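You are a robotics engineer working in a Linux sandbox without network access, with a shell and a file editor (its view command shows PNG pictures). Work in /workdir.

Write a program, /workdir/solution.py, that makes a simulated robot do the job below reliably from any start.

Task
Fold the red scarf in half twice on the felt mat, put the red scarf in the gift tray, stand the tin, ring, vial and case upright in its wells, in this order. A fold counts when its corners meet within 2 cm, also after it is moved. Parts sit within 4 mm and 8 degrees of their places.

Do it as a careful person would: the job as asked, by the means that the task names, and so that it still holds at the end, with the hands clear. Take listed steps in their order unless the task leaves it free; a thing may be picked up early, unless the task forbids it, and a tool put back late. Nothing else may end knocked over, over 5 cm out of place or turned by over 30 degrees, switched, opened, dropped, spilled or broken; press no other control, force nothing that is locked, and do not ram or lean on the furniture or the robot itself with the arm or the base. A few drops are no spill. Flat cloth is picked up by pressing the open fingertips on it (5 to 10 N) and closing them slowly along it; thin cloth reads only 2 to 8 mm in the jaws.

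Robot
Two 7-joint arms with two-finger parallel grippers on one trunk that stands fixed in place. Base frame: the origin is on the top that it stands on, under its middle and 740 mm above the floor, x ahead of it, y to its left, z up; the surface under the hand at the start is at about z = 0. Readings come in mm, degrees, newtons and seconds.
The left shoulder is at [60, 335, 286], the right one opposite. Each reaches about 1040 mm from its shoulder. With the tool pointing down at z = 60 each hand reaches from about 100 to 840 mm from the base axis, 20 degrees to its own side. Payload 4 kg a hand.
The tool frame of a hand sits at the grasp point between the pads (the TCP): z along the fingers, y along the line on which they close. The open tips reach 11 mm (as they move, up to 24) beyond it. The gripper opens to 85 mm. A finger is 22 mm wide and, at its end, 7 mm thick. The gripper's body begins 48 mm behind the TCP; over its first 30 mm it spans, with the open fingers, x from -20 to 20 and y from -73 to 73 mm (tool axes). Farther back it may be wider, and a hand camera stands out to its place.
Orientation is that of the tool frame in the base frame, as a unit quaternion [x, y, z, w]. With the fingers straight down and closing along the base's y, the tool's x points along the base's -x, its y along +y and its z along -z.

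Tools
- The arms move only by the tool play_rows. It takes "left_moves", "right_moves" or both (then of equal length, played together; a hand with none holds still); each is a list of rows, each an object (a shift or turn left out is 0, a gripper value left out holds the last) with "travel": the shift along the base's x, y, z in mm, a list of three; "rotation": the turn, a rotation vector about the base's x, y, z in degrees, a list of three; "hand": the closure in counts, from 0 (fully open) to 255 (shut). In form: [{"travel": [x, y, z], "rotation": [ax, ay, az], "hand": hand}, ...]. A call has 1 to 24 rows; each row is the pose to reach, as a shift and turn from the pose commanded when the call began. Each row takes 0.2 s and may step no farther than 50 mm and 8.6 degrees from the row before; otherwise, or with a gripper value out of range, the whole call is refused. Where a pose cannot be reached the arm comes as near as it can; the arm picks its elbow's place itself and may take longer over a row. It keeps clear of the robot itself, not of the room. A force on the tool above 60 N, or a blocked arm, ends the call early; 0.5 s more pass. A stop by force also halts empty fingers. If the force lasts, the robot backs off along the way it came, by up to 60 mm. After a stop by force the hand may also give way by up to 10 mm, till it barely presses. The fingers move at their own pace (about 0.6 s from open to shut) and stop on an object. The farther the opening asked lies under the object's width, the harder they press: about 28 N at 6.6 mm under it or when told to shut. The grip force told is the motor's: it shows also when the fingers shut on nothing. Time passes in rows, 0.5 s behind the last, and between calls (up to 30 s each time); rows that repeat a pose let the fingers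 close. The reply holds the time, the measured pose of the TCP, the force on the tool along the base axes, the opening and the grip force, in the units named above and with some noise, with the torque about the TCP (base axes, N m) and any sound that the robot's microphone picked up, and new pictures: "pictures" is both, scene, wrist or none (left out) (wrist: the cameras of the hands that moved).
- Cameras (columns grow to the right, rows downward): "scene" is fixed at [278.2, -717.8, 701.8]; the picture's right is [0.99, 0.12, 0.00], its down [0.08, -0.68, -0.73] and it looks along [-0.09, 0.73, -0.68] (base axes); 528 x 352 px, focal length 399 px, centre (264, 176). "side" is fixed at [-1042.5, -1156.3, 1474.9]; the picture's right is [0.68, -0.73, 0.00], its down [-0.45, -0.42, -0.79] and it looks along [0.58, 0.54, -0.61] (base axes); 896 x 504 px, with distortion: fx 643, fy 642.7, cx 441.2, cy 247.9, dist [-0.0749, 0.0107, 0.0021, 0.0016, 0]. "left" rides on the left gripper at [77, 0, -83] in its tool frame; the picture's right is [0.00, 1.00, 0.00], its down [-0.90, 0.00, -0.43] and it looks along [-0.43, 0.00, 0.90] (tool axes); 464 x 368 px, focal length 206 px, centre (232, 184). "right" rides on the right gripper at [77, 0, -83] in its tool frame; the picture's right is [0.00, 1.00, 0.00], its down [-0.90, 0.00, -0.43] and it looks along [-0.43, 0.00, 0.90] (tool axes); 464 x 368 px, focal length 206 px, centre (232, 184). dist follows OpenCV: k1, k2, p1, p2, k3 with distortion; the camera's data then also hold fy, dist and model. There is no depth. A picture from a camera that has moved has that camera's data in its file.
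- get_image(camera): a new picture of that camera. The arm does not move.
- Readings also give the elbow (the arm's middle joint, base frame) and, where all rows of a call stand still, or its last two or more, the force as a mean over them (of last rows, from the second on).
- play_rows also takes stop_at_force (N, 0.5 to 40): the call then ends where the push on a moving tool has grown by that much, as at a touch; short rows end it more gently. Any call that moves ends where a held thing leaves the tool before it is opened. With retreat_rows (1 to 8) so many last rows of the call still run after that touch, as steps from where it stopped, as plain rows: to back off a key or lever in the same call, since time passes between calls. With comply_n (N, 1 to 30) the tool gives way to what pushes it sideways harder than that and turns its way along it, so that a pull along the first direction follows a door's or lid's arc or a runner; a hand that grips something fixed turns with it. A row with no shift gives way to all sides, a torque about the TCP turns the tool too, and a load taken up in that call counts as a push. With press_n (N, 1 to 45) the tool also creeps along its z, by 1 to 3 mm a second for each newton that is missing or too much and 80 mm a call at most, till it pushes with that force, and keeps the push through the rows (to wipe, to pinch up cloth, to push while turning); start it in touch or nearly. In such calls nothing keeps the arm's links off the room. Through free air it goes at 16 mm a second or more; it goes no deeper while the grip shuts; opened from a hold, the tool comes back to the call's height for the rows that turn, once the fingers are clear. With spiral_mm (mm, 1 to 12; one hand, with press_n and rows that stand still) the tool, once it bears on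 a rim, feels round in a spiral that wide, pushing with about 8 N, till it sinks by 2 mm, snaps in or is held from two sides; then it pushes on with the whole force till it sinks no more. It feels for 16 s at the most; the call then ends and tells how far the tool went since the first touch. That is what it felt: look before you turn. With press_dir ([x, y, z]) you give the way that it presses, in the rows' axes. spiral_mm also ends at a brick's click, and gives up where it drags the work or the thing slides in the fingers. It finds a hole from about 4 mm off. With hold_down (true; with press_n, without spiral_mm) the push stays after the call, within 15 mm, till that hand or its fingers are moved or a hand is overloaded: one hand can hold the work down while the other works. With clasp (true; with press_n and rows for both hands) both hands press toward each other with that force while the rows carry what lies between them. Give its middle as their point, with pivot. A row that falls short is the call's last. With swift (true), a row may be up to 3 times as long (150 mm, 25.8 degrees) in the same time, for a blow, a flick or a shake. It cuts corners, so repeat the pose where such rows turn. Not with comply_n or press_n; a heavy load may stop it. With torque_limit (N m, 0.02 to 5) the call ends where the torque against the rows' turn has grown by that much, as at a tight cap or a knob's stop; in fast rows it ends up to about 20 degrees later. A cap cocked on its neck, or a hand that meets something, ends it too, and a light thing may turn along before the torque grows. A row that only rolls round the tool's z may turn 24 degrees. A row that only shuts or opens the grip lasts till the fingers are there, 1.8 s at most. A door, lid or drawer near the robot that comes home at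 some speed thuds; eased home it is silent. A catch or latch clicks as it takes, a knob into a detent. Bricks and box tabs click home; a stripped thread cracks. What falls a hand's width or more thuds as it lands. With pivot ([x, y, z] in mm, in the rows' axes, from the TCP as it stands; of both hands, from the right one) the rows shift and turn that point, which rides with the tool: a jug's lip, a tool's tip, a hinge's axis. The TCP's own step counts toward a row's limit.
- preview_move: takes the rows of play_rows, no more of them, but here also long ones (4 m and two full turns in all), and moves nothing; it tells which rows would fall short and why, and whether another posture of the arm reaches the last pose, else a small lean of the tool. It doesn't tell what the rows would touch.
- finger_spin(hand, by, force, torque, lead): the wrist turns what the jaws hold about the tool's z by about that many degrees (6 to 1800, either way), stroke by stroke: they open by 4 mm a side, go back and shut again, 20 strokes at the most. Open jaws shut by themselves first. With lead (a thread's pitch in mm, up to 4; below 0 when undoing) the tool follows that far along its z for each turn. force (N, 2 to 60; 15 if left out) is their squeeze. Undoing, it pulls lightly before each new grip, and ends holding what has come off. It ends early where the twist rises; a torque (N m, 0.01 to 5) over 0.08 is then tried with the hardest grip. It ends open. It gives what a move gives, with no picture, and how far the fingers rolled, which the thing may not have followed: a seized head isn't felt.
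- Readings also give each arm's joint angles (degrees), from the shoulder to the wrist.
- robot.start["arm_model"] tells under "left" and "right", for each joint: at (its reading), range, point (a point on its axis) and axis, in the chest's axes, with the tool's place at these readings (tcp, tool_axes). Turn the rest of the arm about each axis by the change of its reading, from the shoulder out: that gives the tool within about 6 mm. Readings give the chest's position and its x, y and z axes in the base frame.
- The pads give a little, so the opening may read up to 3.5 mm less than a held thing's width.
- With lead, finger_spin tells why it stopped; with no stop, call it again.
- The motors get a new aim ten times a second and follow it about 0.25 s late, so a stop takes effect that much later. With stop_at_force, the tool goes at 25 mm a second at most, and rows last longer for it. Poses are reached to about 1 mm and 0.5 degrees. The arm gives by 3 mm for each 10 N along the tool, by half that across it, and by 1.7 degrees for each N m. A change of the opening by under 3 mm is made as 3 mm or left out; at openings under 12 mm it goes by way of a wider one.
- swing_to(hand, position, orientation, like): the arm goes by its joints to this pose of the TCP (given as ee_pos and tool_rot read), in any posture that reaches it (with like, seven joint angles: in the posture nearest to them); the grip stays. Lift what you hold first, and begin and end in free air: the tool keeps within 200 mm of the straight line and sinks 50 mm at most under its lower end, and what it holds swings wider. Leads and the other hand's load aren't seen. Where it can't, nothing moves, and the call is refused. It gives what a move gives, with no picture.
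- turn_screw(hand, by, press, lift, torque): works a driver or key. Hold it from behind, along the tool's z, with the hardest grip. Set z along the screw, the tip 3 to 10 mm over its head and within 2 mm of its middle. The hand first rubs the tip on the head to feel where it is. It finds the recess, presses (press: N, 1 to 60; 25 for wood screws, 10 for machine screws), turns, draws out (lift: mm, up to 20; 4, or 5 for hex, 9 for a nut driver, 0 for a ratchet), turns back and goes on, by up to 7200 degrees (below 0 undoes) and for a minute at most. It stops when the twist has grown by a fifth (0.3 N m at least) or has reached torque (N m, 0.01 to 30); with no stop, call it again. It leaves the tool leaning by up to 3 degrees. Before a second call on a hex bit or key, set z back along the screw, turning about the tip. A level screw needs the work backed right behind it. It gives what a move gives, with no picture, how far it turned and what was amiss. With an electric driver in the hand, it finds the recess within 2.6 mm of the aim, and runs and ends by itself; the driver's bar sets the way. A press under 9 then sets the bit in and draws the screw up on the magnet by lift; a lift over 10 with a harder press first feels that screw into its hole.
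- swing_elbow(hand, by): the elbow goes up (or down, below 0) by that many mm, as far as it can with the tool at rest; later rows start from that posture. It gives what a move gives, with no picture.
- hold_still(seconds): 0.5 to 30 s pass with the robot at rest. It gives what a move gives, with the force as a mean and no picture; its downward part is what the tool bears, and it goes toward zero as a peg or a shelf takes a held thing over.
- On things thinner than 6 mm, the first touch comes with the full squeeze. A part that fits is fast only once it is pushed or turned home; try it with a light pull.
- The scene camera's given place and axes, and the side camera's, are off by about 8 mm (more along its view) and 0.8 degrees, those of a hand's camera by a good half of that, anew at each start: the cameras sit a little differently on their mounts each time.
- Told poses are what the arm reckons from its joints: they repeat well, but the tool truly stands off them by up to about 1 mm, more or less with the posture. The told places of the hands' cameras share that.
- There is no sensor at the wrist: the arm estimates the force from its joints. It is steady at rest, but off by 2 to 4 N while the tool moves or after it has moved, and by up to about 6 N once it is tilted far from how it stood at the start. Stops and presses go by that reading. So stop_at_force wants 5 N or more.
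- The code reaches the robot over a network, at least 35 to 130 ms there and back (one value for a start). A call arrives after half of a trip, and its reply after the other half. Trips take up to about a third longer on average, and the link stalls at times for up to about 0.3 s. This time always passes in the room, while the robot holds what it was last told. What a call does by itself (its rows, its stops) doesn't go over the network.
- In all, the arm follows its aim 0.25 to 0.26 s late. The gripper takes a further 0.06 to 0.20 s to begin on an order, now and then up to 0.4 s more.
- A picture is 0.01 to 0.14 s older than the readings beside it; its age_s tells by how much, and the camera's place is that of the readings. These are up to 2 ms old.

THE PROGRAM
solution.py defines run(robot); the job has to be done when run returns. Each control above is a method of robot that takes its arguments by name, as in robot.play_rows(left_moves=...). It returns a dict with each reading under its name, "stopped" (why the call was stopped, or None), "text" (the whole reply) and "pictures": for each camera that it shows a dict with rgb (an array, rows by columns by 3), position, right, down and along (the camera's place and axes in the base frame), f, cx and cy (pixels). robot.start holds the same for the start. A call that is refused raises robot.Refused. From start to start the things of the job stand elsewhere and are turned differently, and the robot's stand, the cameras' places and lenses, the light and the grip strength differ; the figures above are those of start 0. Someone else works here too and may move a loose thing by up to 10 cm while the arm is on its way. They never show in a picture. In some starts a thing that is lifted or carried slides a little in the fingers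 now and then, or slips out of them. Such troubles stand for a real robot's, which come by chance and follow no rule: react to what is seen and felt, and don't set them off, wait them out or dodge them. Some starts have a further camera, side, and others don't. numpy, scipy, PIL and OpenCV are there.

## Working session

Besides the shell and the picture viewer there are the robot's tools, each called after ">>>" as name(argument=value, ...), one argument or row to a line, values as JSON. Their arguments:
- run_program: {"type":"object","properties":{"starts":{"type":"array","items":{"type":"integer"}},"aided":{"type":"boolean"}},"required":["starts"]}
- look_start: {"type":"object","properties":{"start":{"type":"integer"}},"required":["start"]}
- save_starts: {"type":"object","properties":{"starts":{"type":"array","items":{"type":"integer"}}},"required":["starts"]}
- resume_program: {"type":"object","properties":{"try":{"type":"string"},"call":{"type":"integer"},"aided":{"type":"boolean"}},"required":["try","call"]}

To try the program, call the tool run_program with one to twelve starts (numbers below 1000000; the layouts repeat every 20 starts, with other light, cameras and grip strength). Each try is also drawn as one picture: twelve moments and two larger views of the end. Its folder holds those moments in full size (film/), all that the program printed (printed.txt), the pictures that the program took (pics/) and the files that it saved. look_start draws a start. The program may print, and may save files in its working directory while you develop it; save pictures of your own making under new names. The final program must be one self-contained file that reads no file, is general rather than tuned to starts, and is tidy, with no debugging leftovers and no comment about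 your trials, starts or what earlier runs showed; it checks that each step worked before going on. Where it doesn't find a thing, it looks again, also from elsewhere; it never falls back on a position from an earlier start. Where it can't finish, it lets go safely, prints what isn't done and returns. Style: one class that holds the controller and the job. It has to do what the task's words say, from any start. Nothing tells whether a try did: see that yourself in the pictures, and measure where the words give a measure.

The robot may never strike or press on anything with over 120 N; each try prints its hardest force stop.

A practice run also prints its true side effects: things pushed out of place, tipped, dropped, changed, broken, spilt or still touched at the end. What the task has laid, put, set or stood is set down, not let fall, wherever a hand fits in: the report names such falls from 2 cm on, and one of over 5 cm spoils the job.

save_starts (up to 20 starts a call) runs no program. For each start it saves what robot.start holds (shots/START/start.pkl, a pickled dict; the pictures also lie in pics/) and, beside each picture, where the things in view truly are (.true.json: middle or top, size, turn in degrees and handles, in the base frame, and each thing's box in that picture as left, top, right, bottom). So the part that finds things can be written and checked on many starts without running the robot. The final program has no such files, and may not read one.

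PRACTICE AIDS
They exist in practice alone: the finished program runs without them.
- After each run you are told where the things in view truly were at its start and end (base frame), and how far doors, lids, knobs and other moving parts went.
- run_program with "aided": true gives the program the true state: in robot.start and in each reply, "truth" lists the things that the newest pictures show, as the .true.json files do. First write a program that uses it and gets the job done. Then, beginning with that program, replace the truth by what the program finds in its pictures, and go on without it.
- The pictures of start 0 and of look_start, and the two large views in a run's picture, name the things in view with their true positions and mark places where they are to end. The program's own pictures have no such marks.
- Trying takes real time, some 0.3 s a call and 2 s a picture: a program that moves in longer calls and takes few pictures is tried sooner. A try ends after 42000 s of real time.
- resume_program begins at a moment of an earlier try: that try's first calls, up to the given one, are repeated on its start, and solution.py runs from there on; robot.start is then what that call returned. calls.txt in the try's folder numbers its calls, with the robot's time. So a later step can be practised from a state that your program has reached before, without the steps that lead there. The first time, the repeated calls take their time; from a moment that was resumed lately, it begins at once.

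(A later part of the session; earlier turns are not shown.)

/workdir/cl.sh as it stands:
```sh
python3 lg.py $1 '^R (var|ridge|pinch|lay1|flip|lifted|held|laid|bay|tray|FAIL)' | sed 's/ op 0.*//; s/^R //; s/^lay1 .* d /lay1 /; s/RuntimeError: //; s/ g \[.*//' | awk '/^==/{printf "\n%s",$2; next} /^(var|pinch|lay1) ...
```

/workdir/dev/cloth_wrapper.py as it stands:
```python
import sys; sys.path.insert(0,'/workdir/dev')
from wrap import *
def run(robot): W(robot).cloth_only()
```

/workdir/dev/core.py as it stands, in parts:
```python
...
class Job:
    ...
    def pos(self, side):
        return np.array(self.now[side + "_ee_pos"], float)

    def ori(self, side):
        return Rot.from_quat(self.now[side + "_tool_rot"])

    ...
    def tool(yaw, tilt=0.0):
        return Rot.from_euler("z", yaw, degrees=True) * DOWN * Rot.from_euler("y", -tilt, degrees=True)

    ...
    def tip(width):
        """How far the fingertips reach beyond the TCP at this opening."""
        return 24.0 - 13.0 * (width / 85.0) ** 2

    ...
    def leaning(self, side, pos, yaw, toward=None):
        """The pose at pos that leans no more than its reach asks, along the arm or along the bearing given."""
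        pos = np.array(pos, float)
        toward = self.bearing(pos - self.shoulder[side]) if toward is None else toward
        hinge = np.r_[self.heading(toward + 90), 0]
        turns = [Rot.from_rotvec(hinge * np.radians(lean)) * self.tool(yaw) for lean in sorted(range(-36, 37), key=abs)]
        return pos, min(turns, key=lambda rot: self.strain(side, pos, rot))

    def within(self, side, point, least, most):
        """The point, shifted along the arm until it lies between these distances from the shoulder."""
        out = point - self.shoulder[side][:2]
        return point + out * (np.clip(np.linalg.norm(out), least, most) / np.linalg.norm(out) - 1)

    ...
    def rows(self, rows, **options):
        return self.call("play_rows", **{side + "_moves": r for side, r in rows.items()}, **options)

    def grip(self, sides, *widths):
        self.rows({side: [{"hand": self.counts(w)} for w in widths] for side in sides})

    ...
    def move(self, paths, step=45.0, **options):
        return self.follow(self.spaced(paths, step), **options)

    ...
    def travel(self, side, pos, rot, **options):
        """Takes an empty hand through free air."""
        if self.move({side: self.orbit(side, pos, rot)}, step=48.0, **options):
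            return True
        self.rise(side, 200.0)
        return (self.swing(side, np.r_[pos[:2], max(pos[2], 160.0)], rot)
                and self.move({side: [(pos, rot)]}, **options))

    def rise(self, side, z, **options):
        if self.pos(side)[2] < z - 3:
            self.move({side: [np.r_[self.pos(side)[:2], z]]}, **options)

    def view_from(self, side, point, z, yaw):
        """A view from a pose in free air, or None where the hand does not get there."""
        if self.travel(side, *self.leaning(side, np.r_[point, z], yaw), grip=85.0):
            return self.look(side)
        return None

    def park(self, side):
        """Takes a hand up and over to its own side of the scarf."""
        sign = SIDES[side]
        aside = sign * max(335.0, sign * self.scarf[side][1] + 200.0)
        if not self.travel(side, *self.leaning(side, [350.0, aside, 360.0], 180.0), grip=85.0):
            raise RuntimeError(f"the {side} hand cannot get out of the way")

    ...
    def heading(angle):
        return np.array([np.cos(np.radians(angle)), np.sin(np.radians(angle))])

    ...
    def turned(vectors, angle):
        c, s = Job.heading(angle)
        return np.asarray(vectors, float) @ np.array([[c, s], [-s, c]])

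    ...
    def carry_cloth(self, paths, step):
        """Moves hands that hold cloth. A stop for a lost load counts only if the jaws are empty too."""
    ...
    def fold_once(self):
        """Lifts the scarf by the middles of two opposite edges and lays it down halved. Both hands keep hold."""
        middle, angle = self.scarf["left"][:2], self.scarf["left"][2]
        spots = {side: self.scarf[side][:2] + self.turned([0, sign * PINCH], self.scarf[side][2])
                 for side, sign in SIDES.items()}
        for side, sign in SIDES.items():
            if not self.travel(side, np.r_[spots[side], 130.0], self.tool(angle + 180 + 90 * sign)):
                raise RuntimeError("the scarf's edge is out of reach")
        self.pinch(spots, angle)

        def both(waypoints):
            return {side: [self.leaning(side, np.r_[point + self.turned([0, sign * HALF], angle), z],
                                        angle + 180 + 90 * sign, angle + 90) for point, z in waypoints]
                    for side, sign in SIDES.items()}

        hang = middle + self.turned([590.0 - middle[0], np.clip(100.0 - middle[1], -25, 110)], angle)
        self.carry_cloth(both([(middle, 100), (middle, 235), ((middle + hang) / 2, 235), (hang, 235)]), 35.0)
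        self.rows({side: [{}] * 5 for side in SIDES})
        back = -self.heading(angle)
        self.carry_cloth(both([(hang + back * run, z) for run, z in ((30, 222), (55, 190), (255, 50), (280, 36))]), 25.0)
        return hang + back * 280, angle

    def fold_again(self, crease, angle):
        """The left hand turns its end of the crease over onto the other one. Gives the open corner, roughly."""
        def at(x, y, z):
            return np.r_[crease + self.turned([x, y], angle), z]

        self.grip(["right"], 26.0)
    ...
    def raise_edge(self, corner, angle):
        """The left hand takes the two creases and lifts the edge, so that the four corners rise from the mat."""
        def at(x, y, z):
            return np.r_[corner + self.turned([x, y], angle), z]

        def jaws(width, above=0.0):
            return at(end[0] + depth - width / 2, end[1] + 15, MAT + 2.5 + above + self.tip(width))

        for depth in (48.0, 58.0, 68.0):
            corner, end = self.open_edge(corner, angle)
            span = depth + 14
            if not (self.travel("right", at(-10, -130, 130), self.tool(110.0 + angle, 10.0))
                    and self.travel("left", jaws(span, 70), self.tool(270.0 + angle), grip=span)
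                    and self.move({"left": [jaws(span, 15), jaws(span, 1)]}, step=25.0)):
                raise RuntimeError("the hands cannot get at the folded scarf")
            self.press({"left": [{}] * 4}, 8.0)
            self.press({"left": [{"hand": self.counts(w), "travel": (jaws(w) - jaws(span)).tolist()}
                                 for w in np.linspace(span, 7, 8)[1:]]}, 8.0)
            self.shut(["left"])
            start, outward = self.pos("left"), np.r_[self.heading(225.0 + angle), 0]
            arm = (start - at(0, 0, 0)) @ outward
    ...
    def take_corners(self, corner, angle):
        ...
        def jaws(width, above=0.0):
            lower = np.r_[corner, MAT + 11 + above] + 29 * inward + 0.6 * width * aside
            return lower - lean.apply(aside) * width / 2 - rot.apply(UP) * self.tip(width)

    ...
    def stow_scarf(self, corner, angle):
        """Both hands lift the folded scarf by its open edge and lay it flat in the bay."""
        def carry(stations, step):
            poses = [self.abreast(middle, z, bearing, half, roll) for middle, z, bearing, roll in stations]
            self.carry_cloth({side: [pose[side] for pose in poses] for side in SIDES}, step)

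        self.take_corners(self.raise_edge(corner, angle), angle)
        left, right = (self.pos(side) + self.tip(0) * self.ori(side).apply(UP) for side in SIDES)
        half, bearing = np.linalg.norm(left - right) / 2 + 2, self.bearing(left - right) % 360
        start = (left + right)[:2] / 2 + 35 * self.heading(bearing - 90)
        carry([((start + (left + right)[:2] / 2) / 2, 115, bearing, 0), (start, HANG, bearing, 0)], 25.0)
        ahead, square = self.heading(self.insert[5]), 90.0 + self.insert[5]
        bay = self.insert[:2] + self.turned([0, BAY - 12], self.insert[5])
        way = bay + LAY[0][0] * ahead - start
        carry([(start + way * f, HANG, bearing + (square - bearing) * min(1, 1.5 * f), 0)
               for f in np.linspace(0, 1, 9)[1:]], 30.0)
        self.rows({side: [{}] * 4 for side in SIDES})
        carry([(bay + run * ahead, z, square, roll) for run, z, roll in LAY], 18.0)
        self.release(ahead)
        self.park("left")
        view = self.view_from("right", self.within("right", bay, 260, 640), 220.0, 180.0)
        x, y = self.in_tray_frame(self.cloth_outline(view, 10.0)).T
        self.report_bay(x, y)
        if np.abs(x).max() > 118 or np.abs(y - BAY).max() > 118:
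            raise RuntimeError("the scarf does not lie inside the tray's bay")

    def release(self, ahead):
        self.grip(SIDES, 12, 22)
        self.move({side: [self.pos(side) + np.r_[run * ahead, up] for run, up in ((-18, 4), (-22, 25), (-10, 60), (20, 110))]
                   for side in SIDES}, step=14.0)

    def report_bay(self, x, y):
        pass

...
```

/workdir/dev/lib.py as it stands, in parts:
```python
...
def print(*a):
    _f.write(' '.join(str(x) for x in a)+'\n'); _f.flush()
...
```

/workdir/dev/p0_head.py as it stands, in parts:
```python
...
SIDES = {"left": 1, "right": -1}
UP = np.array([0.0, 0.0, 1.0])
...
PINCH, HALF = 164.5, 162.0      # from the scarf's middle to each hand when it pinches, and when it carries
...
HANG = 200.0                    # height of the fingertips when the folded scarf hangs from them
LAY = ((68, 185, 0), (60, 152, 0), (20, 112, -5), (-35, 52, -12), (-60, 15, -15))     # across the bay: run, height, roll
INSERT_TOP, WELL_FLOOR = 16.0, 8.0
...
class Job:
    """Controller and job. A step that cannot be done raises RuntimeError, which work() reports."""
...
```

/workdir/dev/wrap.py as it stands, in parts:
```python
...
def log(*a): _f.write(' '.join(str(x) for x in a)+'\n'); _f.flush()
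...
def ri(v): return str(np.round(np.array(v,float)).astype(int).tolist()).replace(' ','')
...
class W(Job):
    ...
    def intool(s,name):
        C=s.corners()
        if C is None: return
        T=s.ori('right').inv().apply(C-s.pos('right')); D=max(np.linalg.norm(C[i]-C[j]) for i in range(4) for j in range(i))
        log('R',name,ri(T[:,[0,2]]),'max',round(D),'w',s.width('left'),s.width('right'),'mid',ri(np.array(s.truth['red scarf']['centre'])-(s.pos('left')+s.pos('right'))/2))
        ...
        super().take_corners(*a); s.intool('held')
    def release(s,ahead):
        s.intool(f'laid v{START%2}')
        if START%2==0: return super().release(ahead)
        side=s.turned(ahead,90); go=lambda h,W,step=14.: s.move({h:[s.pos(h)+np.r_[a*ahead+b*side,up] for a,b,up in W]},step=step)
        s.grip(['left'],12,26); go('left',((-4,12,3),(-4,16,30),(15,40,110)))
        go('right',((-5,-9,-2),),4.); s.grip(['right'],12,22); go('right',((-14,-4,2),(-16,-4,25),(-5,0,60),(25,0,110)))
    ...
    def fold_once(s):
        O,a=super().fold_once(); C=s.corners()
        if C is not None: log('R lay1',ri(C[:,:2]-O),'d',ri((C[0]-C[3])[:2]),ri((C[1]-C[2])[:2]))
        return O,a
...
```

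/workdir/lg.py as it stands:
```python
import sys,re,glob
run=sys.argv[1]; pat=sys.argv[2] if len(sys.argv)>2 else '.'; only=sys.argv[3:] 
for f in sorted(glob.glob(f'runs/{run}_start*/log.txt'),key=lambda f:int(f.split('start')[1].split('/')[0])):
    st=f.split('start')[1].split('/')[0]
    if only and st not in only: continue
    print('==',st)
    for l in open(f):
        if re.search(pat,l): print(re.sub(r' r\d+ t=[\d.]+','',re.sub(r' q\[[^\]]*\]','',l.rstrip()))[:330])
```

```bash
cd /workdir && python3 - <<'E'
p='dev/p3_cloth.py'; s=open(p).read()
a=s.index("        def both(waypoints):"); b=s.index("        return hang + back * 280, angle")
s=s[:a]+'''        def both(waypoints):
            """Poses of the hands for places of the crease's middle; they lean back, about the crease."""
            paths = {side: [] for side in SIDES}
            for point, z, lean in waypoints:
                turn = Rot.from_rotvec(np.r_[self.heading(angle - 90), 0] * np.radians(lean))
                for side, sign in SIDES.items():
                    place = np.r_[point + self.turned([0, sign * HALF], angle), z - 20] + 20 * turn.apply(UP)
                    paths[side].append((place, turn * self.tool(angle + 180 + 90 * sign)))
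            return paths

        hang = middle + self.turned([590.0 - middle[0], np.clip(100.0 - middle[1], -25, 110)], angle)
        self.carry_cloth(both([(middle, 100, 0), (middle, 235, 5), (hang, 235, 20)]), 35.0)
        self.rows({side: [{}] * 5 for side in SIDES})
        back = -self.heading(angle)
        self.carry_cloth(both([(hang + back * run, z, lean) for run, z, lean in
                               ((30, 222, 20), (55, 190, 20), (255, 50, 3), (280, 36, 0))]), 25.0)
'''+s[b:]
s=s.replace('''            if not (self.travel("right", at(-10, -130, 130), self.tool(110.0 + angle, 10.0))
                    and self.travel("left", jaws(span, 70), self.tool(270.0 + angle), grip=span)''','''            if not (self.travel("right", at(-55, -125, 130), self.tool(70.0 + angle, 14.0))
                    and self.travel("left", jaws(span, 70), scrape * self.tool(270.0 + angle), grip=span)''')
s=s.replace('''        for depth in (48.0, 58.0, 68.0):''','''        scrape = Rot.from_rotvec(np.r_[self.heading(angle - 90), 0] * np.radians(2))        # the outer finger is lower
        for depth in (48.0, 58.0, 68.0):''')
s=s.replace("+ 29 * inward +","+ 36 * inward +")
a=s.index("        self.release(ahead)\n"); b=s.index('        view = self.view_from("right", self.within("right", bay')
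s=s[:a]+'''        self.release(square)
'''+s[b:]
a=s.index("    def release(self, ahead):"); b=s.index("    def report_bay")
s=s[:a]+'''    def release(self, square):
        """Lets go of the open edge, which stays standing up, and strokes its corner flat with shut fingertips."""
        held = (self.pos("right") + self.tip(0) * self.ori("right").apply(UP))[:2]
        self.grip(SIDES, 12, 22)
        self.move({side: [self.pos(side) - 45 * self.ori(side).apply(UP)] for side in SIDES}, step=12.0)
        self.rise("left", 130.0)
        self.park("left")
        stroke = [np.r_[held + self.turned([x, y], self.insert[5]), z]
                  for x, y, z in ((28, 4, 55), (24, 2, 13), (-5, -4, 10), (-30, -8, 10), (-28, -8, 60))]
        _, rot = self.leaning("right", stroke[3] + self.tip(0) * UP, square)
        fingers = rot.apply(UP)
        path = [(point - self.tip(0) * fingers + 10 * np.linalg.norm(fingers[:2]) * UP, rot) for point in stroke]
        if not (self.move({"right": path[:1]}, grip=0.0) and self.move({"right": path[1:]}, step=12.0)):
            raise RuntimeError("the fingers cannot smooth the scarf's corner")
        self.rise("right", 130.0)

'''+s[b:]
open(p,'w').write(s)
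p='dev/p0_head.py'; s=open(p).read()
s=s.replace("(-35, 52, -12), (-60, 15, -15))","(-31, 52, -12), (-55, 15, -15))").replace("LAY = ((68, 185, 0), (60, 152, 0), (20, 112, -5)","LAY = ((70, 185, 0), (62, 150, 0), (23, 111, -5)")
open(p,'w').write(s)
p='dev/wrap.py'; s=open(p).read()
a=s.index("    def release(s,ahead):"); b=s.index("    def report_bay")
s=s[:a]+'''    def release(s,*a):
        s.intool('laid'); super().release(*a)
'''+s[b:]
s=s.replace("""log('R lay1',ri(C[:,:2]-O),""","""log('R lay1',ri(C[:,0]-O[0]),""")
open(p,'w').write(s)
E
sed -i 's#s/^lay1 .\* d /lay1 /; ##' cl.sh; python3 dev/build.py; cp dev/cloth_wrapper.py solution.py
python3 - <<'E'
import sys; sys.path.insert(0,'/workdir/dev')
from core import *
t=Rot.from_rotvec(np.r_[Job.heading(-90),0]*np.radians(20)); print('wrist dir',t.apply(UP))
print('outer finger(-x) dz',Rot.from_rotvec(np.r_[Job.heading(-90),0]*np.radians(2)).apply([-30,0,0]))
E
```

```text
wrist dir [-3.42020143e-01 -2.09426937e-17  9.39692621e-01]
outer finger(-x) dz [-2.99817248e+01  1.11903261e-18 -1.04698490e+00]
```

>>> run_program(
  starts=[61,78,66,76,62,70,64,65,63,67,69,72],
  aided=true,
)

```text
start 61: the program ran to its end; ended at 179 s after 77 calls; force stops 0; side effects: none; picture: runs/177_start61/film.png
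truly, at the start (base frame, mm): red scarf middle [400.0, 353.0, 3.0], its own corners [[220.0, 533.0, 3.0], [220.0, 173.0, 3.0], [580.0, 173.0, 3.0], [580.0, 533.0, 3.0]], 100% lying open; felt mat top [460.0, 373.0, 3.0], turned 90.0 degrees; gift tray top [292.0, -37.0, 4.0], turned 90.0 degrees; hair pin tin middle [217.0, -318.0, 13.0], turned 50.0 degrees; wooden scarf ring middle [302.0, -301.0, 13.0], turned -33.0 degrees; glitter vial middle [503.0, -315.0, 21.0], turned 85.0 degrees; brooch case middle [396.0, -309.0, 15.0], turned -169.0 degrees; small wicker basket middle [566.0, -109.0, 20.0], turned -74.0 degrees; gift tray middle [292.0, -77.0, 15.0], turned -90.0 degrees; bare hair stick middle [232.0, -446.0, 22.0], turned -90.0 degrees; bare hair stick middle [232.0, -484.0, 22.0], turned -90.0 degrees
truly, at the end (base frame, mm): red scarf middle [271.0, -53.0, 11.0], its own corners [[186.0, -124.0, 28.0], [189.0, -121.0, 6.0], [187.0, -125.0, 4.0], [186.0, -112.0, 16.0]], 19% lying open; felt mat top [460.0, 373.0, 3.0], turned 90.0 degrees; gift tray top [292.0, -37.0, 4.0], turned 90.0 degrees; hair pin tin middle [217.0, -318.0, 13.0], turned 50.0 degrees; wooden scarf ring middle [302.0, -301.0, 13.0], turned -33.0 degrees; glitter vial middle [503.0, -315.0, 21.0], turned 85.0 degrees; brooch case middle [396.0, -309.0, 15.0], turned -169.0 degrees; gift tray middle [292.0, -77.0, 15.0], turned -90.0 degrees; small wicker basket middle [569.0, -110.0, 20.0], turned -75.0 degrees; folded teal t-shirt middle [345.0, 768.0, 31.0], turned -89.0 degrees; folded teal t-shirt middle [355.0, 772.0, 10.0], turned -91.0 degrees; bare hair stick middle [232.0, -446.0, 22.0], turned -90.0 degrees

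start 78: the program ran to its end; ended at 177 s after 77 calls; force stops 0; side effects: none; picture: runs/177_start78/film.png
truly, at the start (base frame, mm): red scarf middle [350.0, 353.0, 3.0], its own corners [[170.0, 533.0, 3.0], [170.0, 173.0, 3.0], [530.0, 173.0, 3.0], [530.0, 533.0, 3.0]], 100% lying open; felt mat top [410.0, 373.0, 3.0], turned 90.0 degrees; gift tray top [242.0, -37.0, 4.0], turned 90.0 degrees; hair pin tin middle [373.0, -303.0, 13.0], turned -97.0 degrees; wooden scarf ring middle [189.0, -349.0, 13.0], turned 143.0 degrees; glitter vial middle [449.0, -348.0, 21.0], turned 24.0 degrees; brooch case middle [179.0, -275.0, 15.0], turned -66.0 degrees; small wicker basket middle [482.0, -85.0, 20.0], turned -90.0 degrees; gift tray middle [242.0, -77.0, 15.0], turned -90.0 degrees; hair stick pattern card middle [569.0, -645.0, 133.0], turned -90.0 degrees; bare hair stick middle [182.0, -446.0, 22.0], turned -90.0 degrees
truly, at the end (base frame, mm): red scarf middle [236.0, -47.0, 11.0], its own corners [[168.0, -134.0, 18.0], [160.0, -118.0, 11.0], [161.0, -126.0, 21.0], [163.0, -119.0, 21.0]], 20% lying open; felt mat top [410.0, 373.0, 3.0], turned 90.0 degrees; gift tray top [242.0, -37.0, 4.0], turned 90.0 degrees; hair pin tin middle [373.0, -303.0, 13.0], turned -97.0 degrees; wooden scarf ring middle [189.0, -349.0, 13.0], turned 143.0 degrees; glitter vial middle [449.0, -348.0, 21.0], turned 24.0 degrees; brooch case middle [179.0, -275.0, 15.0], turned -66.0 degrees; gift tray middle [242.0, -77.0, 15.0], turned -90.0 degrees; small wicker basket middle [482.0, -80.0, 20.0], turned -91.0 degrees; folded teal t-shirt middle [295.0, 768.0, 31.0], turned -89.0 degrees; folded teal t-shirt middle [305.0, 772.0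, 10.0], turned -91.0 degrees; bare hair stick middle [182.0, -446.0, 22.0], turned -90.0 degrees

start 66: the program ran to its end; ended at 175 s after 76 calls; force stops 0; side effects: none; picture: runs/177_start66/film.png
truly, at the start (base frame, mm): red scarf middle [400.0, -47.0, 3.0], its own corners [[220.0, 133.0, 3.0], [220.0, -227.0, 3.0], [580.0, -227.0, 3.0], [580.0, 133.0, 3.0]], 100% lying open; felt mat top [460.0, -27.0, 3.0], turned 90.0 degrees; gift tray top [292.0, -438.0, 4.0], turned 90.0 degrees; hair pin tin middle [269.0, -767.0, 13.0], turned 86.0 degrees; wooden scarf ring middle [412.0, -722.0, 13.0], turned 141.0 degrees; glitter vial middle [91.0, -730.0, 21.0], turned -140.0 degrees; brooch case middle [123.0, -661.0, 15.0], turned 90.0 degrees; bare hair stick middle [232.0, -847.0, 22.0], turned -90.0 degrees; bare hair stick middle [232.0, -885.0, 22.0], turned -90.0 degrees; stick rest middle [210.0, -885.0, 11.0], turned -90.0 degrees; bare hair stick middle [232.0, -923.0, 22.0], turned -90.0 degrees; gift tray middle [292.0, -478.0, 15.0], turned -90.0 degrees
truly, at the end (base frame, mm): red scarf middle [270.0, -450.0, 11.0], its own corners [[186.0, -519.0, 26.0], [190.0, -519.0, 4.0], [186.0, -522.0, 4.0], [186.0, -512.0, 4.0]], 19% lying open; felt mat top [460.0, -27.0, 3.0], turned 90.0 degrees; gift tray top [292.0, -438.0, 4.0], turned 90.0 degrees; hair pin tin middle [269.0, -767.0, 13.0], turned 86.0 degrees; wooden scarf ring middle [412.0, -722.0, 13.0], turned 141.0 degrees; glitter vial middle [91.0, -730.0, 21.0], turned -140.0 degrees; brooch case middle [123.0, -661.0, 15.0], turned 90.0 degrees; gift tray middle [292.0, -478.0, 15.0], turned -90.0 degrees; small wicker basket middle [496.0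, -487.0, 20.0], turned -90.0 degrees; folded teal t-shirt middle [345.0, 368.0, 31.0], turned -89.0 degrees; folded teal t-shirt middle [355.0, 372.0, 10.0], turned -91.0 degrees; bare hair stick middle [232.0, -847.0, 22.0], turned -90.0 degrees

start 76: the program ran to its end; ended at 177 s after 77 calls; force stops 0; side effects: none; picture: runs/177_start76/film.png
truly, at the start (base frame, mm): red scarf middle [400.0, 303.0, 3.0], its own corners [[220.0, 483.0, 3.0], [220.0, 123.0, 3.0], [580.0, 123.0, 3.0], [580.0, 483.0, 3.0]], 100% lying open; felt mat top [460.0, 323.0, 3.0], turned 90.0 degrees; gift tray top [292.0, -87.0, 4.0], turned 90.0 degrees; hair pin tin middle [237.0, -346.0, 13.0], turned -85.0 degrees; wooden scarf ring middle [433.0, -378.0, 13.0], turned 1.0 degrees; glitter vial middle [605.0, -348.0, 21.0], turned -138.0 degrees; brooch case middle [329.0, -384.0, 15.0], turned 121.0 degrees; small wicker basket middle [496.0, -137.0, 20.0], turned -90.0 degrees; bare hair stick middle [232.0, -496.0, 22.0], turned -90.0 degrees; bare hair stick middle [232.0, -534.0, 22.0], turned -90.0 degrees; hair stick pattern card middle [619.0, -695.0, 133.0], turned -90.0 degrees; bare hair stick middle [232.0, -572.0, 22.0], turned -90.0 degrees; gift tray middle [292.0, -127.0, 15.0], turned -90.0 degrees; stick rest middle [210.0, -535.0, 11.0], turned -90.0 degrees
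truly, at the end (base frame, mm): red scarf middle [280.0, -97.0, 12.0], its own corners [[205.0, -186.0, 22.0], [206.0, -176.0, 12.0], [205.0, -173.0, 14.0], [209.0, -172.0, 15.0]], 20% lying open; felt mat top [460.0, 323.0, 3.0], turned 90.0 degrees; gift tray top [292.0, -87.0, 4.0], turned 90.0 degrees; hair pin tin middle [237.0, -346.0, 13.0], turned -85.0 degrees; wooden scarf ring middle [433.0, -378.0, 13.0], turned 1.0 degrees; glitter vial middle [605.0, -348.0, 21.0], turned -138.0 degrees; brooch case middle [329.0, -384.0, 15.0], turned 121.0 degrees; gift tray middle [292.0, -127.0, 15.0], turned -90.0 degrees; small wicker basket middle [495.0, -129.0, 20.0], turned -91.0 degrees; folded teal t-shirt middle [345.0, 718.0, 31.0], turned -89.0 degrees; folded teal t-shirt middle [355.0, 722.0, 10.0], turned -91.0 degrees

start 62: the program ran to its end; ended at 170 s after 77 calls; force stops 0; side effects: none; picture: runs/177_start62/film.png
truly, at the start (base frame, mm): red scarf middle [400.0, 153.0, 3.0], its own corners [[220.0, 333.0, 3.0], [220.0, -27.0, 3.0], [580.0, -27.0, 3.0], [580.0, 333.0, 3.0]], 100% lying open; felt mat top [460.0, 173.0, 3.0], turned 90.0 degrees; gift tray top [292.0, -238.0, 4.0], turned 90.0 degrees; hair pin tin middle [545.0, -533.0, 13.0], turned -57.0 degrees; wooden scarf ring middle [162.0, -542.0, 13.0], turned -142.0 degrees; glitter vial middle [369.0, -502.0, 21.0], turned 82.0 degrees; brooch case middle [301.0, -531.0, 15.0], turned -171.0 degrees; hair stick pattern card middle [619.0, -845.0, 133.0], turned -90.0 degrees; bare hair stick middle [232.0, -647.0, 22.0], turned -90.0 degrees; bare hair stick middle [232.0, -685.0, 22.0], turned -90.0 degrees; bare hair stick middle [232.0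, -723.0, 22.0], turned -90.0 degrees; stick rest middle [210.0, -685.0, 11.0], turned -90.0 degrees; small wicker basket middle [531.0, -291.0, 20.0], turned -88.0 degrees; gift tray middle [292.0, -278.0, 15.0], turned -90.0 degrees; pearl bead middle [260.0, -830.0, 11.0], turned -90.0 degrees; pearl bead middle [210.0, -830.0, 11.0], turned -90.0 degrees
truly, at the end (base frame, mm): red scarf middle [281.0, -252.0, 13.0], its own corners [[222.0, -342.0, 28.0], [198.0, -319.0, 13.0], [196.0, -322.0, 16.0], [207.0, -324.0, 26.0]], 21% lying open; felt mat top [460.0, 173.0, 3.0], turned 90.0 degrees; gift tray top [292.0, -238.0, 4.0], turned 90.0 degrees; hair pin tin middle [545.0, -533.0, 13.0], turned -57.0 degrees; wooden scarf ring middle [162.0, -542.0, 13.0], turned -142.0 degrees; glitter vial middle [369.0, -502.0, 21.0], turned 82.0 degrees; brooch case middle [301.0, -531.0, 15.0], turned -171.0 degrees; gift tray middle [292.0, -278.0, 15.0], turned -90.0 degrees; small wicker basket middle [543.0, -283.0, 20.0], turned -84.0 degrees; folded teal t-shirt middle [345.0, 568.0, 31.0], turned -89.0 degrees; folded teal t-shirt middle [355.0, 572.0, 10.0], turned -91.0 degrees

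start 70: the program ran to its end; ended at 174 s after 78 calls; force stops 0; side effects: none; picture: runs/177_start70/film.png
truly, at the start (base frame, mm): red scarf middle [400.0, 353.0, 3.0], its own corners [[220.0, 533.0, 3.0], [220.0, 173.0, 3.0], [580.0, 173.0, 3.0], [580.0, 533.0, 3.0]], 100% lying open; felt mat top [460.0, 373.0, 3.0], turned 90.0 degrees; gift tray top [292.0, -37.0, 4.0], turned 90.0 degrees; hair pin tin middle [593.0, -300.0, 13.0], turned 20.0 degrees; wooden scarf ring middle [355.0, -286.0, 13.0], turned 100.0 degrees; glitter vial middle [115.0, -228.0, 21.0], turned -153.0 degrees; brooch case middle [450.0, -291.0, 15.0], turned 18.0 degrees; small wicker basket middle [512.0, -85.0, 20.0], turned -89.0 degrees; gift tray middle [292.0, -77.0, 15.0], turned -90.0 degrees; bare hair stick middle [232.0, -446.0, 22.0], turned -90.0 degrees; bare hair stick middle [232.0, -484.0, 22.0], turned -90.0 degrees; stick rest middle [210.0, -485.0, 11.0], turned -90.0 degrees
truly, at the end (base frame, mm): red scarf middle [261.0, -56.0, 12.0], its own corners [[189.0, -129.0, 40.0], [189.0, -128.0, 5.0], [186.0, -126.0, 5.0], [186.0, -119.0, 4.0]], 20% lying open; felt mat top [460.0, 373.0, 3.0], turned 90.0 degrees; gift tray top [292.0, -37.0, 4.0], turned 90.0 degrees; hair pin tin middle [593.0, -300.0, 13.0], turned 20.0 degrees; wooden scarf ring middle [355.0, -286.0, 13.0], turned 100.0 degrees; glitter vial middle [115.0, -228.0, 21.0], turned -153.0 degrees; brooch case middle [450.0, -291.0, 15.0], turned 18.0 degrees; gift tray middle [292.0, -77.0, 15.0], turned -90.0 degrees; small wicker basket middle [511.0, -76.0, 20.0], turned -90.0 degrees; folded teal t-shirt middle [345.0, 768.0, 31.0], turned -89.0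 degrees; folded teal t-shirt middle [355.0, 772.0, 10.0], turned -91.0 degrees
the scarf does not lie inside the tray's bay

start 64: the program ran to its end; ended at 171 s after 77 calls; force stops 0; side effects: none; picture: runs/177_start64/film.png
truly, at the start (base frame, mm): red scarf middle [400.0, 53.0, 3.0], its own corners [[220.0, 233.0, 3.0], [220.0, -127.0, 3.0], [580.0, -127.0, 3.0], [580.0, 233.0, 3.0]], 100% lying open; felt mat top [460.0, 73.0, 3.0], turned 90.0 degrees; gift tray top [292.0, -338.0, 4.0], turned 90.0 degrees; hair pin tin middle [565.0, -610.0, 13.0], turned 148.0 degrees; wooden scarf ring middle [143.0, -638.0, 13.0], turned 179.0 degrees; glitter vial middle [202.0, -559.0, 21.0], turned -104.0 degrees; brooch case middle [487.0, -625.0, 15.0], turned 161.0 degrees; bare hair stick middle [232.0, -747.0, 22.0], turned -90.0 degrees; bare hair stick middle [232.0, -785.0, 22.0], turned -90.0 degrees; small wicker basket middle [498.0, -391.0, 20.0], turned -91.0 degrees; gift tray middle [292.0, -378.0, 15.0], turned -90.0 degrees; stick rest middle [210.0, -785.0, 11.0], turned -90.0 degrees; bare hair stick middle [232.0, -823.0, 22.0], turned -90.0 degrees; hair stick pattern card middle [619.0, -945.0, 133.0], turned -90.0 degrees; pearl bead middle [260.0, -930.0, 11.0], turned -90.0 degrees
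truly, at the end (base frame, mm): red scarf middle [275.0, -350.0, 12.0], its own corners [[199.0, -429.0, 32.0], [200.0, -425.0, 14.0], [197.0, -423.0, 22.0], [202.0, -422.0, 19.0]], 20% lying open; gift tray top [292.0, -338.0, 4.0], turned 90.0 degrees; hair pin tin middle [565.0, -610.0, 13.0], turned 148.0 degrees; wooden scarf ring middle [143.0, -638.0, 13.0], turned 179.0 degrees; glitter vial middle [202.0, -559.0, 21.0], turned -104.0 degrees; brooch case middle [487.0, -625.0, 15.0], turned 161.0 degrees; gift tray middle [292.0, -378.0, 15.0], turned -90.0 degrees; small wicker basket middle [498.0, -391.0, 20.0], turned -91.0 degrees; folded teal t-shirt middle [345.0, 468.0, 31.0], turned -89.0 degrees; folded teal t-shirt middle [355.0, 472.0, 10.0], turned -91.0 degrees

start 65: the program ran to its end; ended at 178 s after 77 calls; force stops 0; side effects: none; picture: runs/177_start65/film.png
truly, at the start (base frame, mm): red scarf middle [400.0, 353.0, 3.0], its own corners [[220.0, 533.0, 3.0], [220.0, 173.0, 3.0], [580.0, 173.0, 3.0], [580.0, 533.0, 3.0]], 100% lying open; felt mat top [460.0, 373.0, 3.0], turned 90.0 degrees; gift tray top [292.0, -37.0, 4.0], turned 90.0 degrees; hair pin tin middle [571.0, -369.0, 13.0], turned -5.0 degrees; wooden scarf ring middle [125.0, -100.0, 13.0], turned -146.0 degrees; glitter vial middle [258.0, -361.0, 21.0], turned -35.0 degrees; brooch case middle [419.0, -350.0, 15.0], turned 14.0 degrees; small wicker basket middle [527.0, -110.0, 20.0], turned -92.0 degrees; gift tray middle [292.0, -77.0, 15.0], turned -90.0 degrees; bare hair stick middle [232.0, -446.0, 22.0], turned -90.0 degrees
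truly, at the end (base frame, mm): red scarf middle [279.0, -51.0, 11.0], its own corners [[196.0, -133.0, 24.0], [210.0, -119.0, 7.0], [204.0, -125.0, 14.0], [202.0, -123.0, 18.0]], 20% lying open; felt mat top [460.0, 373.0, 3.0], turned 90.0 degrees; gift tray top [292.0, -37.0, 4.0], turned 90.0 degrees; hair pin tin middle [571.0, -369.0, 13.0], turned -5.0 degrees; wooden scarf ring middle [125.0, -100.0, 13.0], turned -146.0 degrees; glitter vial middle [258.0, -361.0, 21.0], turned -35.0 degrees; brooch case middle [419.0, -350.0, 15.0], turned 14.0 degrees; gift tray middle [292.0, -77.0, 15.0], turned -90.0 degrees; small wicker basket middle [527.0, -111.0, 20.0], turned -92.0 degrees; folded teal t-shirt middle [345.0, 768.0, 31.0], turned -89.0 degrees; folded teal t-shirt middle [355.0, 772.0, 10.0], turned -91.0 degrees; bare hair stick middle [232.0, -446.0, 22.0], turned -90.0 degrees

start 63: the program ran to its end; ended at 179 s after 77 calls; force stops 0; side effects: none; picture: runs/177_start63/film.png
truly, at the start (base frame, mm): red scarf middle [400.0, 353.0, 3.0], its own corners [[220.0, 533.0, 3.0], [220.0, 173.0, 3.0], [580.0, 173.0, 3.0], [580.0, 533.0, 3.0]], 100% lying open; felt mat top [460.0, 373.0, 3.0], turned 90.0 degrees; gift tray top [292.0, -38.0, 4.0], turned 90.0 degrees; hair pin tin middle [21.0, -241.0, 13.0], turned 1.0 degrees; wooden scarf ring middle [322.0, -288.0, 13.0], turned 91.0 degrees; glitter vial middle [374.0, -270.0, 21.0], turned -58.0 degrees; brooch case middle [108.0, -138.0, 15.0], turned 102.0 degrees; small wicker basket middle [523.0, -125.0, 20.0], turned -90.0 degrees; gift tray middle [292.0, -78.0, 15.0], turned -90.0 degrees; bare hair stick middle [232.0, -447.0, 22.0],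 turned -90.0 degrees
truly, at the end (base frame, mm): red scarf middle [279.0, -53.0, 12.0], its own corners [[195.0, -132.0, 27.0], [198.0, -116.0, 5.0], [195.0, -115.0, 5.0], [201.0, -125.0, 18.0]], 21% lying open; felt mat top [460.0, 373.0, 3.0], turned 90.0 degrees; gift tray top [292.0, -38.0, 4.0], turned 90.0 degrees; hair pin tin middle [21.0, -241.0, 13.0], turned 1.0 degrees; wooden scarf ring middle [322.0, -288.0, 13.0], turned 91.0 degrees; glitter vial middle [374.0, -270.0, 21.0], turned -58.0 degrees; brooch case middle [108.0, -138.0, 15.0], turned 102.0 degrees; gift tray middle [292.0, -78.0, 15.0], turned -90.0 degrees; small wicker basket middle [523.0, -125.0, 20.0], turned -90.0 degrees; folded teal t-shirt middle [345.0, 768.0, 31.0], turned -89.0 degrees; folded teal t-shirt middle [355.0, 772.0, 10.0], turned -91.0 degrees

start 67: the program ran to its end; ended at 162 s after 67 calls; force stops 0; side effects: none; picture: runs/177_start67/film.png
truly, at the start (base frame, mm): red scarf middle [400.0, 353.0, 3.0], its own corners [[220.0, 533.0, 3.0], [220.0, 173.0, 3.0], [580.0, 173.0, 3.0], [580.0, 533.0, 3.0]], 100% lying open; felt mat top [460.0, 373.0, 3.0], turned 90.0 degrees; gift tray top [292.0, -37.0, 4.0], turned 90.0 degrees; hair pin tin middle [210.0, -329.0, 13.0], turned -32.0 degrees; wooden scarf ring middle [321.0, -326.0, 13.0], turned -25.0 degrees; glitter vial middle [134.0, -225.0, 21.0], turned 160.0 degrees; brooch case middle [548.0, -322.0, 15.0], turned -35.0 degrees; small wicker basket middle [529.0, -102.0, 20.0], turned -93.0 degrees; gift tray middle [292.0, -77.0, 15.0], turned -90.0 degrees; bare hair stick middle [232.0, -446.0, 22.0], turned -90.0 degrees
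truly, at the end (base frame, mm): red scarf middle [390.0, 229.0, 10.0], its own corners [[483.0, 160.0, 4.0], [469.0, 157.0, 3.0], [474.0, 154.0, 4.0], [473.0, 157.0, 4.0]], 21% lying open; felt mat top [460.0, 373.0, 3.0], turned 90.0 degrees; hair pin tin middle [210.0, -329.0, 13.0], turned -32.0 degrees; wooden scarf ring middle [321.0, -326.0, 13.0], turned -25.0 degrees; glitter vial middle [134.0, -225.0, 21.0], turned 160.0 degrees; brooch case middle [548.0, -322.0, 15.0], turned -35.0 degrees; small wicker basket middle [529.0, -103.0, 20.0], turned -93.0 degrees; gift tray middle [292.0, -77.0, 15.0], turned -90.0 degrees
the fingers get no hold of the scarf's corners

start 69: the program ran to its end; ended at 167 s after 77 calls; force stops 0; side effects: none; picture: runs/177_start69/film.png
truly, at the start (base frame, mm): red scarf middle [350.0, -97.0, 3.0], its own corners [[170.0, 83.0, 3.0], [170.0, -277.0, 3.0], [530.0, -277.0, 3.0], [530.0, 83.0, 3.0]], 100% lying open; felt mat top [410.0, -77.0, 3.0], turned 90.0 degrees; gift tray top [242.0, -488.0, 4.0], turned 90.0 degrees; hair pin tin middle [11.0, -748.0, 13.0], turned 102.0 degrees; wooden scarf ring middle [230.0, -786.0, 13.0], turned 176.0 degrees; glitter vial middle [86.0, -677.0, 21.0], turned -39.0 degrees; brooch case middle [464.0, -746.0, 15.0], turned -91.0 degrees; small wicker basket middle [462.0, -536.0, 20.0], turned -96.0 degrees; gift tray middle [242.0, -528.0, 15.0], turned -90.0 degrees; folded teal t-shirt middle [295.0, 318.0, 31.0], turned -89.0 degrees; folded teal t-shirt middle [305.0, 322.0, 10.0], turned -91.0 degrees
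truly, at the end (base frame, mm): red scarf middle [222.0, -503.0, 12.0], its own corners [[146.0, -584.0, 14.0], [145.0, -573.0, 4.0], [136.0, -567.0, 5.0], [140.0, -563.0, 5.0]], 19% lying open; felt mat top [410.0, -77.0, 3.0], turned 90.0 degrees; gift tray top [242.0, -487.0, 4.0], turned 90.0 degrees; hair pin tin middle [11.0, -748.0, 13.0], turned 102.0 degrees; wooden scarf ring middle [230.0, -786.0, 13.0], turned 176.0 degrees; glitter vial middle [86.0, -677.0, 21.0], turned -39.0 degrees; brooch case middle [464.0, -746.0, 15.0], turned -91.0 degrees; gift tray middle [242.0, -527.0, 15.0], turned -90.0 degrees; small wicker basket middle [462.0, -536.0, 20.0], turned -96.0 degrees; folded teal t-shirt middle [295.0, 318.0, 31.0], turned -89.0 degrees; folded teal t-shirt middle [305.0, 322.0, 10.0], turned -91.0 degrees; teal t-shirt middle [598.0, 402.0, 40.0], its own corners (two of the hem, then the upper outer ends) [[519.0, 397.0, 9.0], [591.0, 406.0, 9.0], [647.0, 303.0, 9.0], [543.0, 479.0, 9.0]], the middle of its top edge [682.0, 379.0, 13.0], 20% lying open; wicker basket middle [595.0, 392.0, 45.0], turned -90.0 degrees; bare hair stick middle [182.0, -897.0, 22.0], turned -90.0 degrees

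start 72: the program ran to its end; ended at 170 s after 75 calls; force stops 0; side effects: none; picture: runs/177_start72/film.png
truly, at the start (base frame, mm): red scarf middle [350.0, 3.0, 3.0], its own corners [[170.0, 183.0, 3.0], [170.0, -177.0, 3.0], [530.0, -177.0, 3.0], [530.0, 183.0, 3.0]], 100% lying open; felt mat top [410.0, 23.0, 3.0], turned 90.0 degrees; gift tray top [242.0, -387.0, 4.0], turned 90.0 degrees; hair pin tin middle [75.0, -614.0, 13.0], turned 163.0 degrees; wooden scarf ring middle [369.0, -690.0, 13.0], turned 30.0 degrees; glitter vial middle [469.0, -695.0, 21.0], turned -77.0 degrees; brooch case middle [290.0, -664.0, 15.0], turned -11.0 degrees; bare hair stick middle [182.0, -796.0, 22.0], turned -90.0 degrees; bare hair stick middle [182.0, -834.0, 22.0], turned -90.0 degrees; stick rest middle [160.0, -835.0, 11.0], turned -90.0 degrees; bare hair stick middle [182.0, -872.0, 22.0], turned -90.0 degrees; gift tray middle [242.0, -427.0, 15.0], turned -90.0 degrees; pearl bead middle [160.0, -980.0, 11.0], turned -90.0 degrees; pearl bead middle [210.0, -980.0, 11.0], turned -90.0 degrees; spacer bead middle [110.0, -980.0, 8.0], turned -90.0 degrees
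truly, at the end (base frame, mm): red scarf middle [215.0, -407.0, 12.0], its own corners [[145.0, -488.0, 22.0], [142.0, -476.0, 7.0], [137.0, -478.0, 10.0], [146.0, -473.0, 10.0]], 19% lying open; felt mat top [410.0, 23.0, 3.0], turned 90.0 degrees; gift tray top [242.0, -387.0, 4.0], turned 90.0 degrees; hair pin tin middle [75.0, -614.0, 13.0], turned 163.0 degrees; wooden scarf ring middle [369.0, -690.0, 13.0], turned 30.0 degrees; glitter vial middle [469.0, -695.0, 21.0], turned -77.0 degrees; brooch case middle [290.0, -664.0, 15.0], turned -11.0 degrees; gift tray middle [242.0, -427.0, 15.0], turned -90.0 degrees; small wicker basket middle [457.0, -438.0, 20.0], turned -92.0 degrees; folded teal t-shirt middle [295.0, 418.0, 31.0], turned -89.0 degrees; folded teal t-shirt middle [305.0, 422.0, 10.0], turned -91.0 degrees; teal t-shirt middle [598.0, 502.0, 40.0], its own corners (two of the hem, then the upper outer ends) [[519.0, 497.0, 9.0], [591.0, 506.0, 9.0], [647.0, 404.0, 9.0], [543.0, 579.0, 9.0]], the middle of its top edge [682.0, 480.0, 13.0], 20% lying open; wicker basket middle [595.0, 493.0, 45.0], turned -90.0 degrees; bare hair stick middle [182.0, -796.0, 22.0], turned -90.0 degrees
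```

```bash
cd /workdir && sh cl.sh 177
```

```text
61 23.9 23.8; l6.3 r4.5 [1.6, 1.6]; [159,153,160,160] d [-1,3] [-7,1];
   flip [-180,-8] [[1,3],[-8,12],[-4,10],[-6,1]] z [4,3,4,4] max 13 top 26
   lifted 0.00 w2.0 [[-14,-4],[-17,3],[-13,1],[-25,-7]] z [19,13,14,23] max 17 top 114
   lifted tip [-14,2]
   held [[33,-4],[28,5],[33,4],[22,-7]] max 17 w 2.0 2.0 mid [-18,60,-38]
   laid [[30,-6],[23,6],[28,4],[17,-4]] max 18 w 2.0 2.0 mid [47,-2,-25] bay [-115,61,-110,74]
   tray [[-1,-4],[2,0],[0,-4],[-1,8]] z [28,6,4,16] max 24 top 41
62 31.8 30.0; l7.4 r4.3 [1.6, 1.6]; [148,145,156,158] d [-10,2] [-11,2];
   flip [-183,-6] [[0,1],[-15,3],[-10,0],[-8,-1]] z [4,3,4,4] max 15 top 26
   lifted 0.00 w2.1 [[-17,0],[-31,-2],[-29,-7],[-30,-4]] z [14,16,17,17] max 14 top 110
   lifted tip [-18,4]
   held [[40,4],[26,3],[29,-3],[27,-1]] max 15 w 2.1 2.1 mid [-12,61,-35]
   laid [[41,4],[25,3],[27,-2],[25,-2]] max 17 w 2.1 2.1 mid [46,-4,-23] bay [-97,71,-110,77]
   tray [[16,-15],[-8,8],[-10,5],[1,3]] z [28,13,16,26] max 36 top 37
63 28.5 25.7; l8.0 r2.9 [1.7, 1.7]; [148,160,161,156] d [-8,6] [-1,5];
   flip [-177,-4] [[0,0],[-5,10],[-3,5],[-5,4]] z [5,3,4,4] max 11 top 27
   lifted 0.00 w2.1 [[-17,-4],[-21,-2],[-28,-10],[-26,-5]] z [11,11,16,14] max 13 top 115
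   lifted tip [-19,-2]
   held [[33,4],[21,3],[24,-3],[25,1]] max 15 w 2.1 2.1 mid [-12,62,-33]
   laid [[34,3],[24,4],[24,-2],[25,3]] max 14 w 2.1 2.1 mid [52,-8,-23] bay [-108,73,-111,72]
   tray [[-2,-10],[1,6],[-2,7],[4,-3]] z [27,5,5,18] max 28 top 39
64 22.6 23.0; l6.7 r5.7 [1.7, 1.7]; [153,162,161,159] d [-6,6] [1,6];
   flip [-173,-3] [[1,0],[1,15],[0,9],[-2,7]] z [4,3,4,4] max 15 top 25
   lifted 0.00 w2.0 [[-2,8],[1,14],[0,7],[-5,13]] z [15,11,14,14] max 8 top 106
   lifted tip [-4,10]
   held [[24,1],[27,5],[26,-2],[22,4]] max 17 w 2.0 2.0 mid [-16,62,-37]
   laid [[26,6],[24,4],[23,-3],[20,4]] max 13 w 2.0 2.0 mid [49,1,-24] bay [-109,66,-98,84]
   tray [[0,-4],[0,0],[-2,2],[2,3]] z [32,14,22,19] max 18 top 38
65 25.8 24.5; l6.9 r2.7 [1.6, 1.6]; [146,158,160,157] d [-11,6] [-2,6];
   flip [-180,-4] [[0,1],[-8,8],[-7,2],[-6,1]] z [5,3,4,4] max 11 top 26
   lifted 0.00 w2.4 [[-33,-1],[-44,-7],[-45,-11],[-43,-3]] z [3,3,4,4] max 16 top 115
   lifted tip [-36,-7]
   held [[35,9],[20,19],[31,14],[28,16]] max 21 w 2.4 1.9 mid [-12,59,-37]
   laid [[36,11],[25,18],[31,15],[27,17]] max 13 w 2.4 1.9 mid [57,1,-25] bay [-101,70,-100,83]
   tray [[-7,-8],[7,6],[1,0],[-1,2]] z [24,7,14,18] max 26 top 37
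66 17.5 17.4; l5.8 r5.3 [1.6, 1.6]; [159,159,161,161] d [-2,4] [-2,3];
   flip [-173,-1] [[-2,1],[-2,13],[-1,9],[-11,1]] z [5,3,4,4] max 15 top 26
   lifted 0.00 w2.0 [[-9,0],[-1,11],[-3,7],[-17,0]] z [17,9,12,20] max 22 top 105
   lifted tip [-4,7]
   held [[24,-6],[21,5],[29,2],[20,-2]] max 12 w 2.0 2.4 mid [-18,60,-35]
   laid [[22,-4],[25,5],[27,1],[17,-1]] max 11 w 2.0 2.4 mid [47,1,-25] bay [-115,59,-109,78]
   tray [[-1,-1],[3,-1],[-1,-4],[-1,6]] z [26,4,4,4] max 23 top 37
67 30.4 30.5; l5.2 r5.2 [1.7, 1.7]; [158,159,159,161] d [-3,5] [0,4];
   flip [-175,-1] [[1,1],[-2,16],[-3,12],[-3,3]] z [4,3,3,4] max 15 top 26
   lifted 0.00 w2.1 [[-6,4],[-1,16],[-2,11],[-14,5]] z [21,16,18,22] max 18 top 107
   lifted tip [-3,17]
   tray [[2,16],[4,-6],[1,-10],[-6,0]] z [5,3,3,4] max 25 top 107
   FAIL the fingers get no hold of the scarf's corners
69 23.0 22.6; l6.6 r5.3 [1.5, 1.5]; [150,146,153,160] d [-10,5] [-7,5];
   flip [-175,0] [[0,6],[-11,8],[-7,4],[-17,-1]] z [3,3,4,4] max 18 top 33
   lifted 0.00 w2.1 [[-12,18],[-16,4],[-17,-2],[-27,12]] z [9,13,16,16] max 22 top 113
   lifted tip [-17,6]
   held [[32,15],[24,1],[26,-8],[19,7]] max 25 w 2.1 2.1 mid [-14,61,-32]
   laid [[33,16],[23,0],[23,-8],[18,7]] max 26 w 2.1 2.1 mid [49,-1,-21] bay [-102,57,-108,77]
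   tray [[4,-12],[3,-1],[-6,5],[-2,9]] z [14,4,5,5] max 24 top 37
70 16.6 16.9; l6.7 r4.9 [1.6, 1.6]; [160,160,163,160] d [0,2] [-3,2];
   flip [-180,-5] [[1,4],[-6,15],[-4,14],[-7,-1]] z [4,3,4,3] max 16 top 26
   lifted 0.00 w2.0 [[-8,6],[-9,12],[-7,10],[-22,-4]] z [14,12,13,20] max 22 top 114
   lifted tip [-11,10]
   held [[32,3],[31,5],[31,1],[27,-5]] max 15 w 2.0 2.4 mid [-16,57,-38]
   laid [[30,2],[30,5],[29,0],[20,-6]] max 15 w 2.0 2.4 mid [48,-4,-24] bay [-120,46,-112,73]
   tray [[2,-4],[2,-2],[-2,0],[-2,6]] z [40,5,5,4] max 37 top 40
   FAIL the scarf does not lie inside the tray's bay
72 23.7 24.3; l6.2 r5.3 [1.7, 1.7]; [149,161,161,159] d [-10,7] [0,7];
   flip [-174,0] [[-1,2],[0,17],[-1,10],[-2,12]] z [4,3,4,4] max 15 top 27
   lifted 0.00 w1.9 [[-11,11],[-10,10],[-13,4],[-12,18]] z [11,10,12,10] max 14 top 110
   lifted tip [-15,3]
   held [[29,12],[30,12],[31,5],[25,16]] max 14 w 1.9 1.9 mid [-12,65,-35]
   laid [[30,12],[30,12],[31,7],[22,14]] max 13 w 1.9 1.9 mid [52,-3,-23] bay [-112,52,-111,71]
   tray [[2,-9],[0,3],[-6,1],[4,6]] z [22,7,10,10] max 19 top 38
76 19.5 20.1; l6.0 r5.1 [1.6, 1.6]; [153,159,161,156] d [-3,4] [-2,3];
   flip [-182,-5] [[2,1],[-7,10],[-6,7],[-7,2]] z [4,3,4,4] max 13 top 28
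   lifted 0.00 w2.6 [[-17,5],[-24,0],[-31,-6],[-27,4]] z [7,11,15,12] max 20 top 119
   lifted tip [-25,-2]
   held [[40,14],[31,5],[29,1],[27,8]] max 18 w 2.6 1.9 mid [-13,60,-36]
   laid [[40,15],[32,7],[27,1],[26,9]] max 20 w 2.6 2.6 mid [48,-2,-24] bay [-102,72,-109,92]
   tray [[-1,-9],[0,1],[-1,4],[3,5]] z [22,12,14,15] max 16 top 43
78 28.7 27.2; l5.2 r4.0 [1.5, 1.5]; [160,147,154,162] d [-2,2] [-7,2];
   flip [-172,-2] [[0,3],[-7,12],[-2,10],[-9,2]] z [4,3,4,4] max 11 top 28
   lifted 0.00 w2.1 [[-13,8],[-15,9],[-15,4],[-23,5]] z [11,7,8,15] max 12 top 109
   lifted tip [-18,0]
   held [[35,9],[25,11],[32,6],[23,7]] max 12 w 2.1 2.1 mid [-13,65,-36]
   laid [[36,10],[21,10],[28,5],[22,7]] max 17 w 2.1 2.1 mid [49,1,-26] bay [-83,80,-98,92]
   tray [[5,-10],[-3,6],[-2,-2],[0,5]] z [18,11,21,21] max 19 top 40
```

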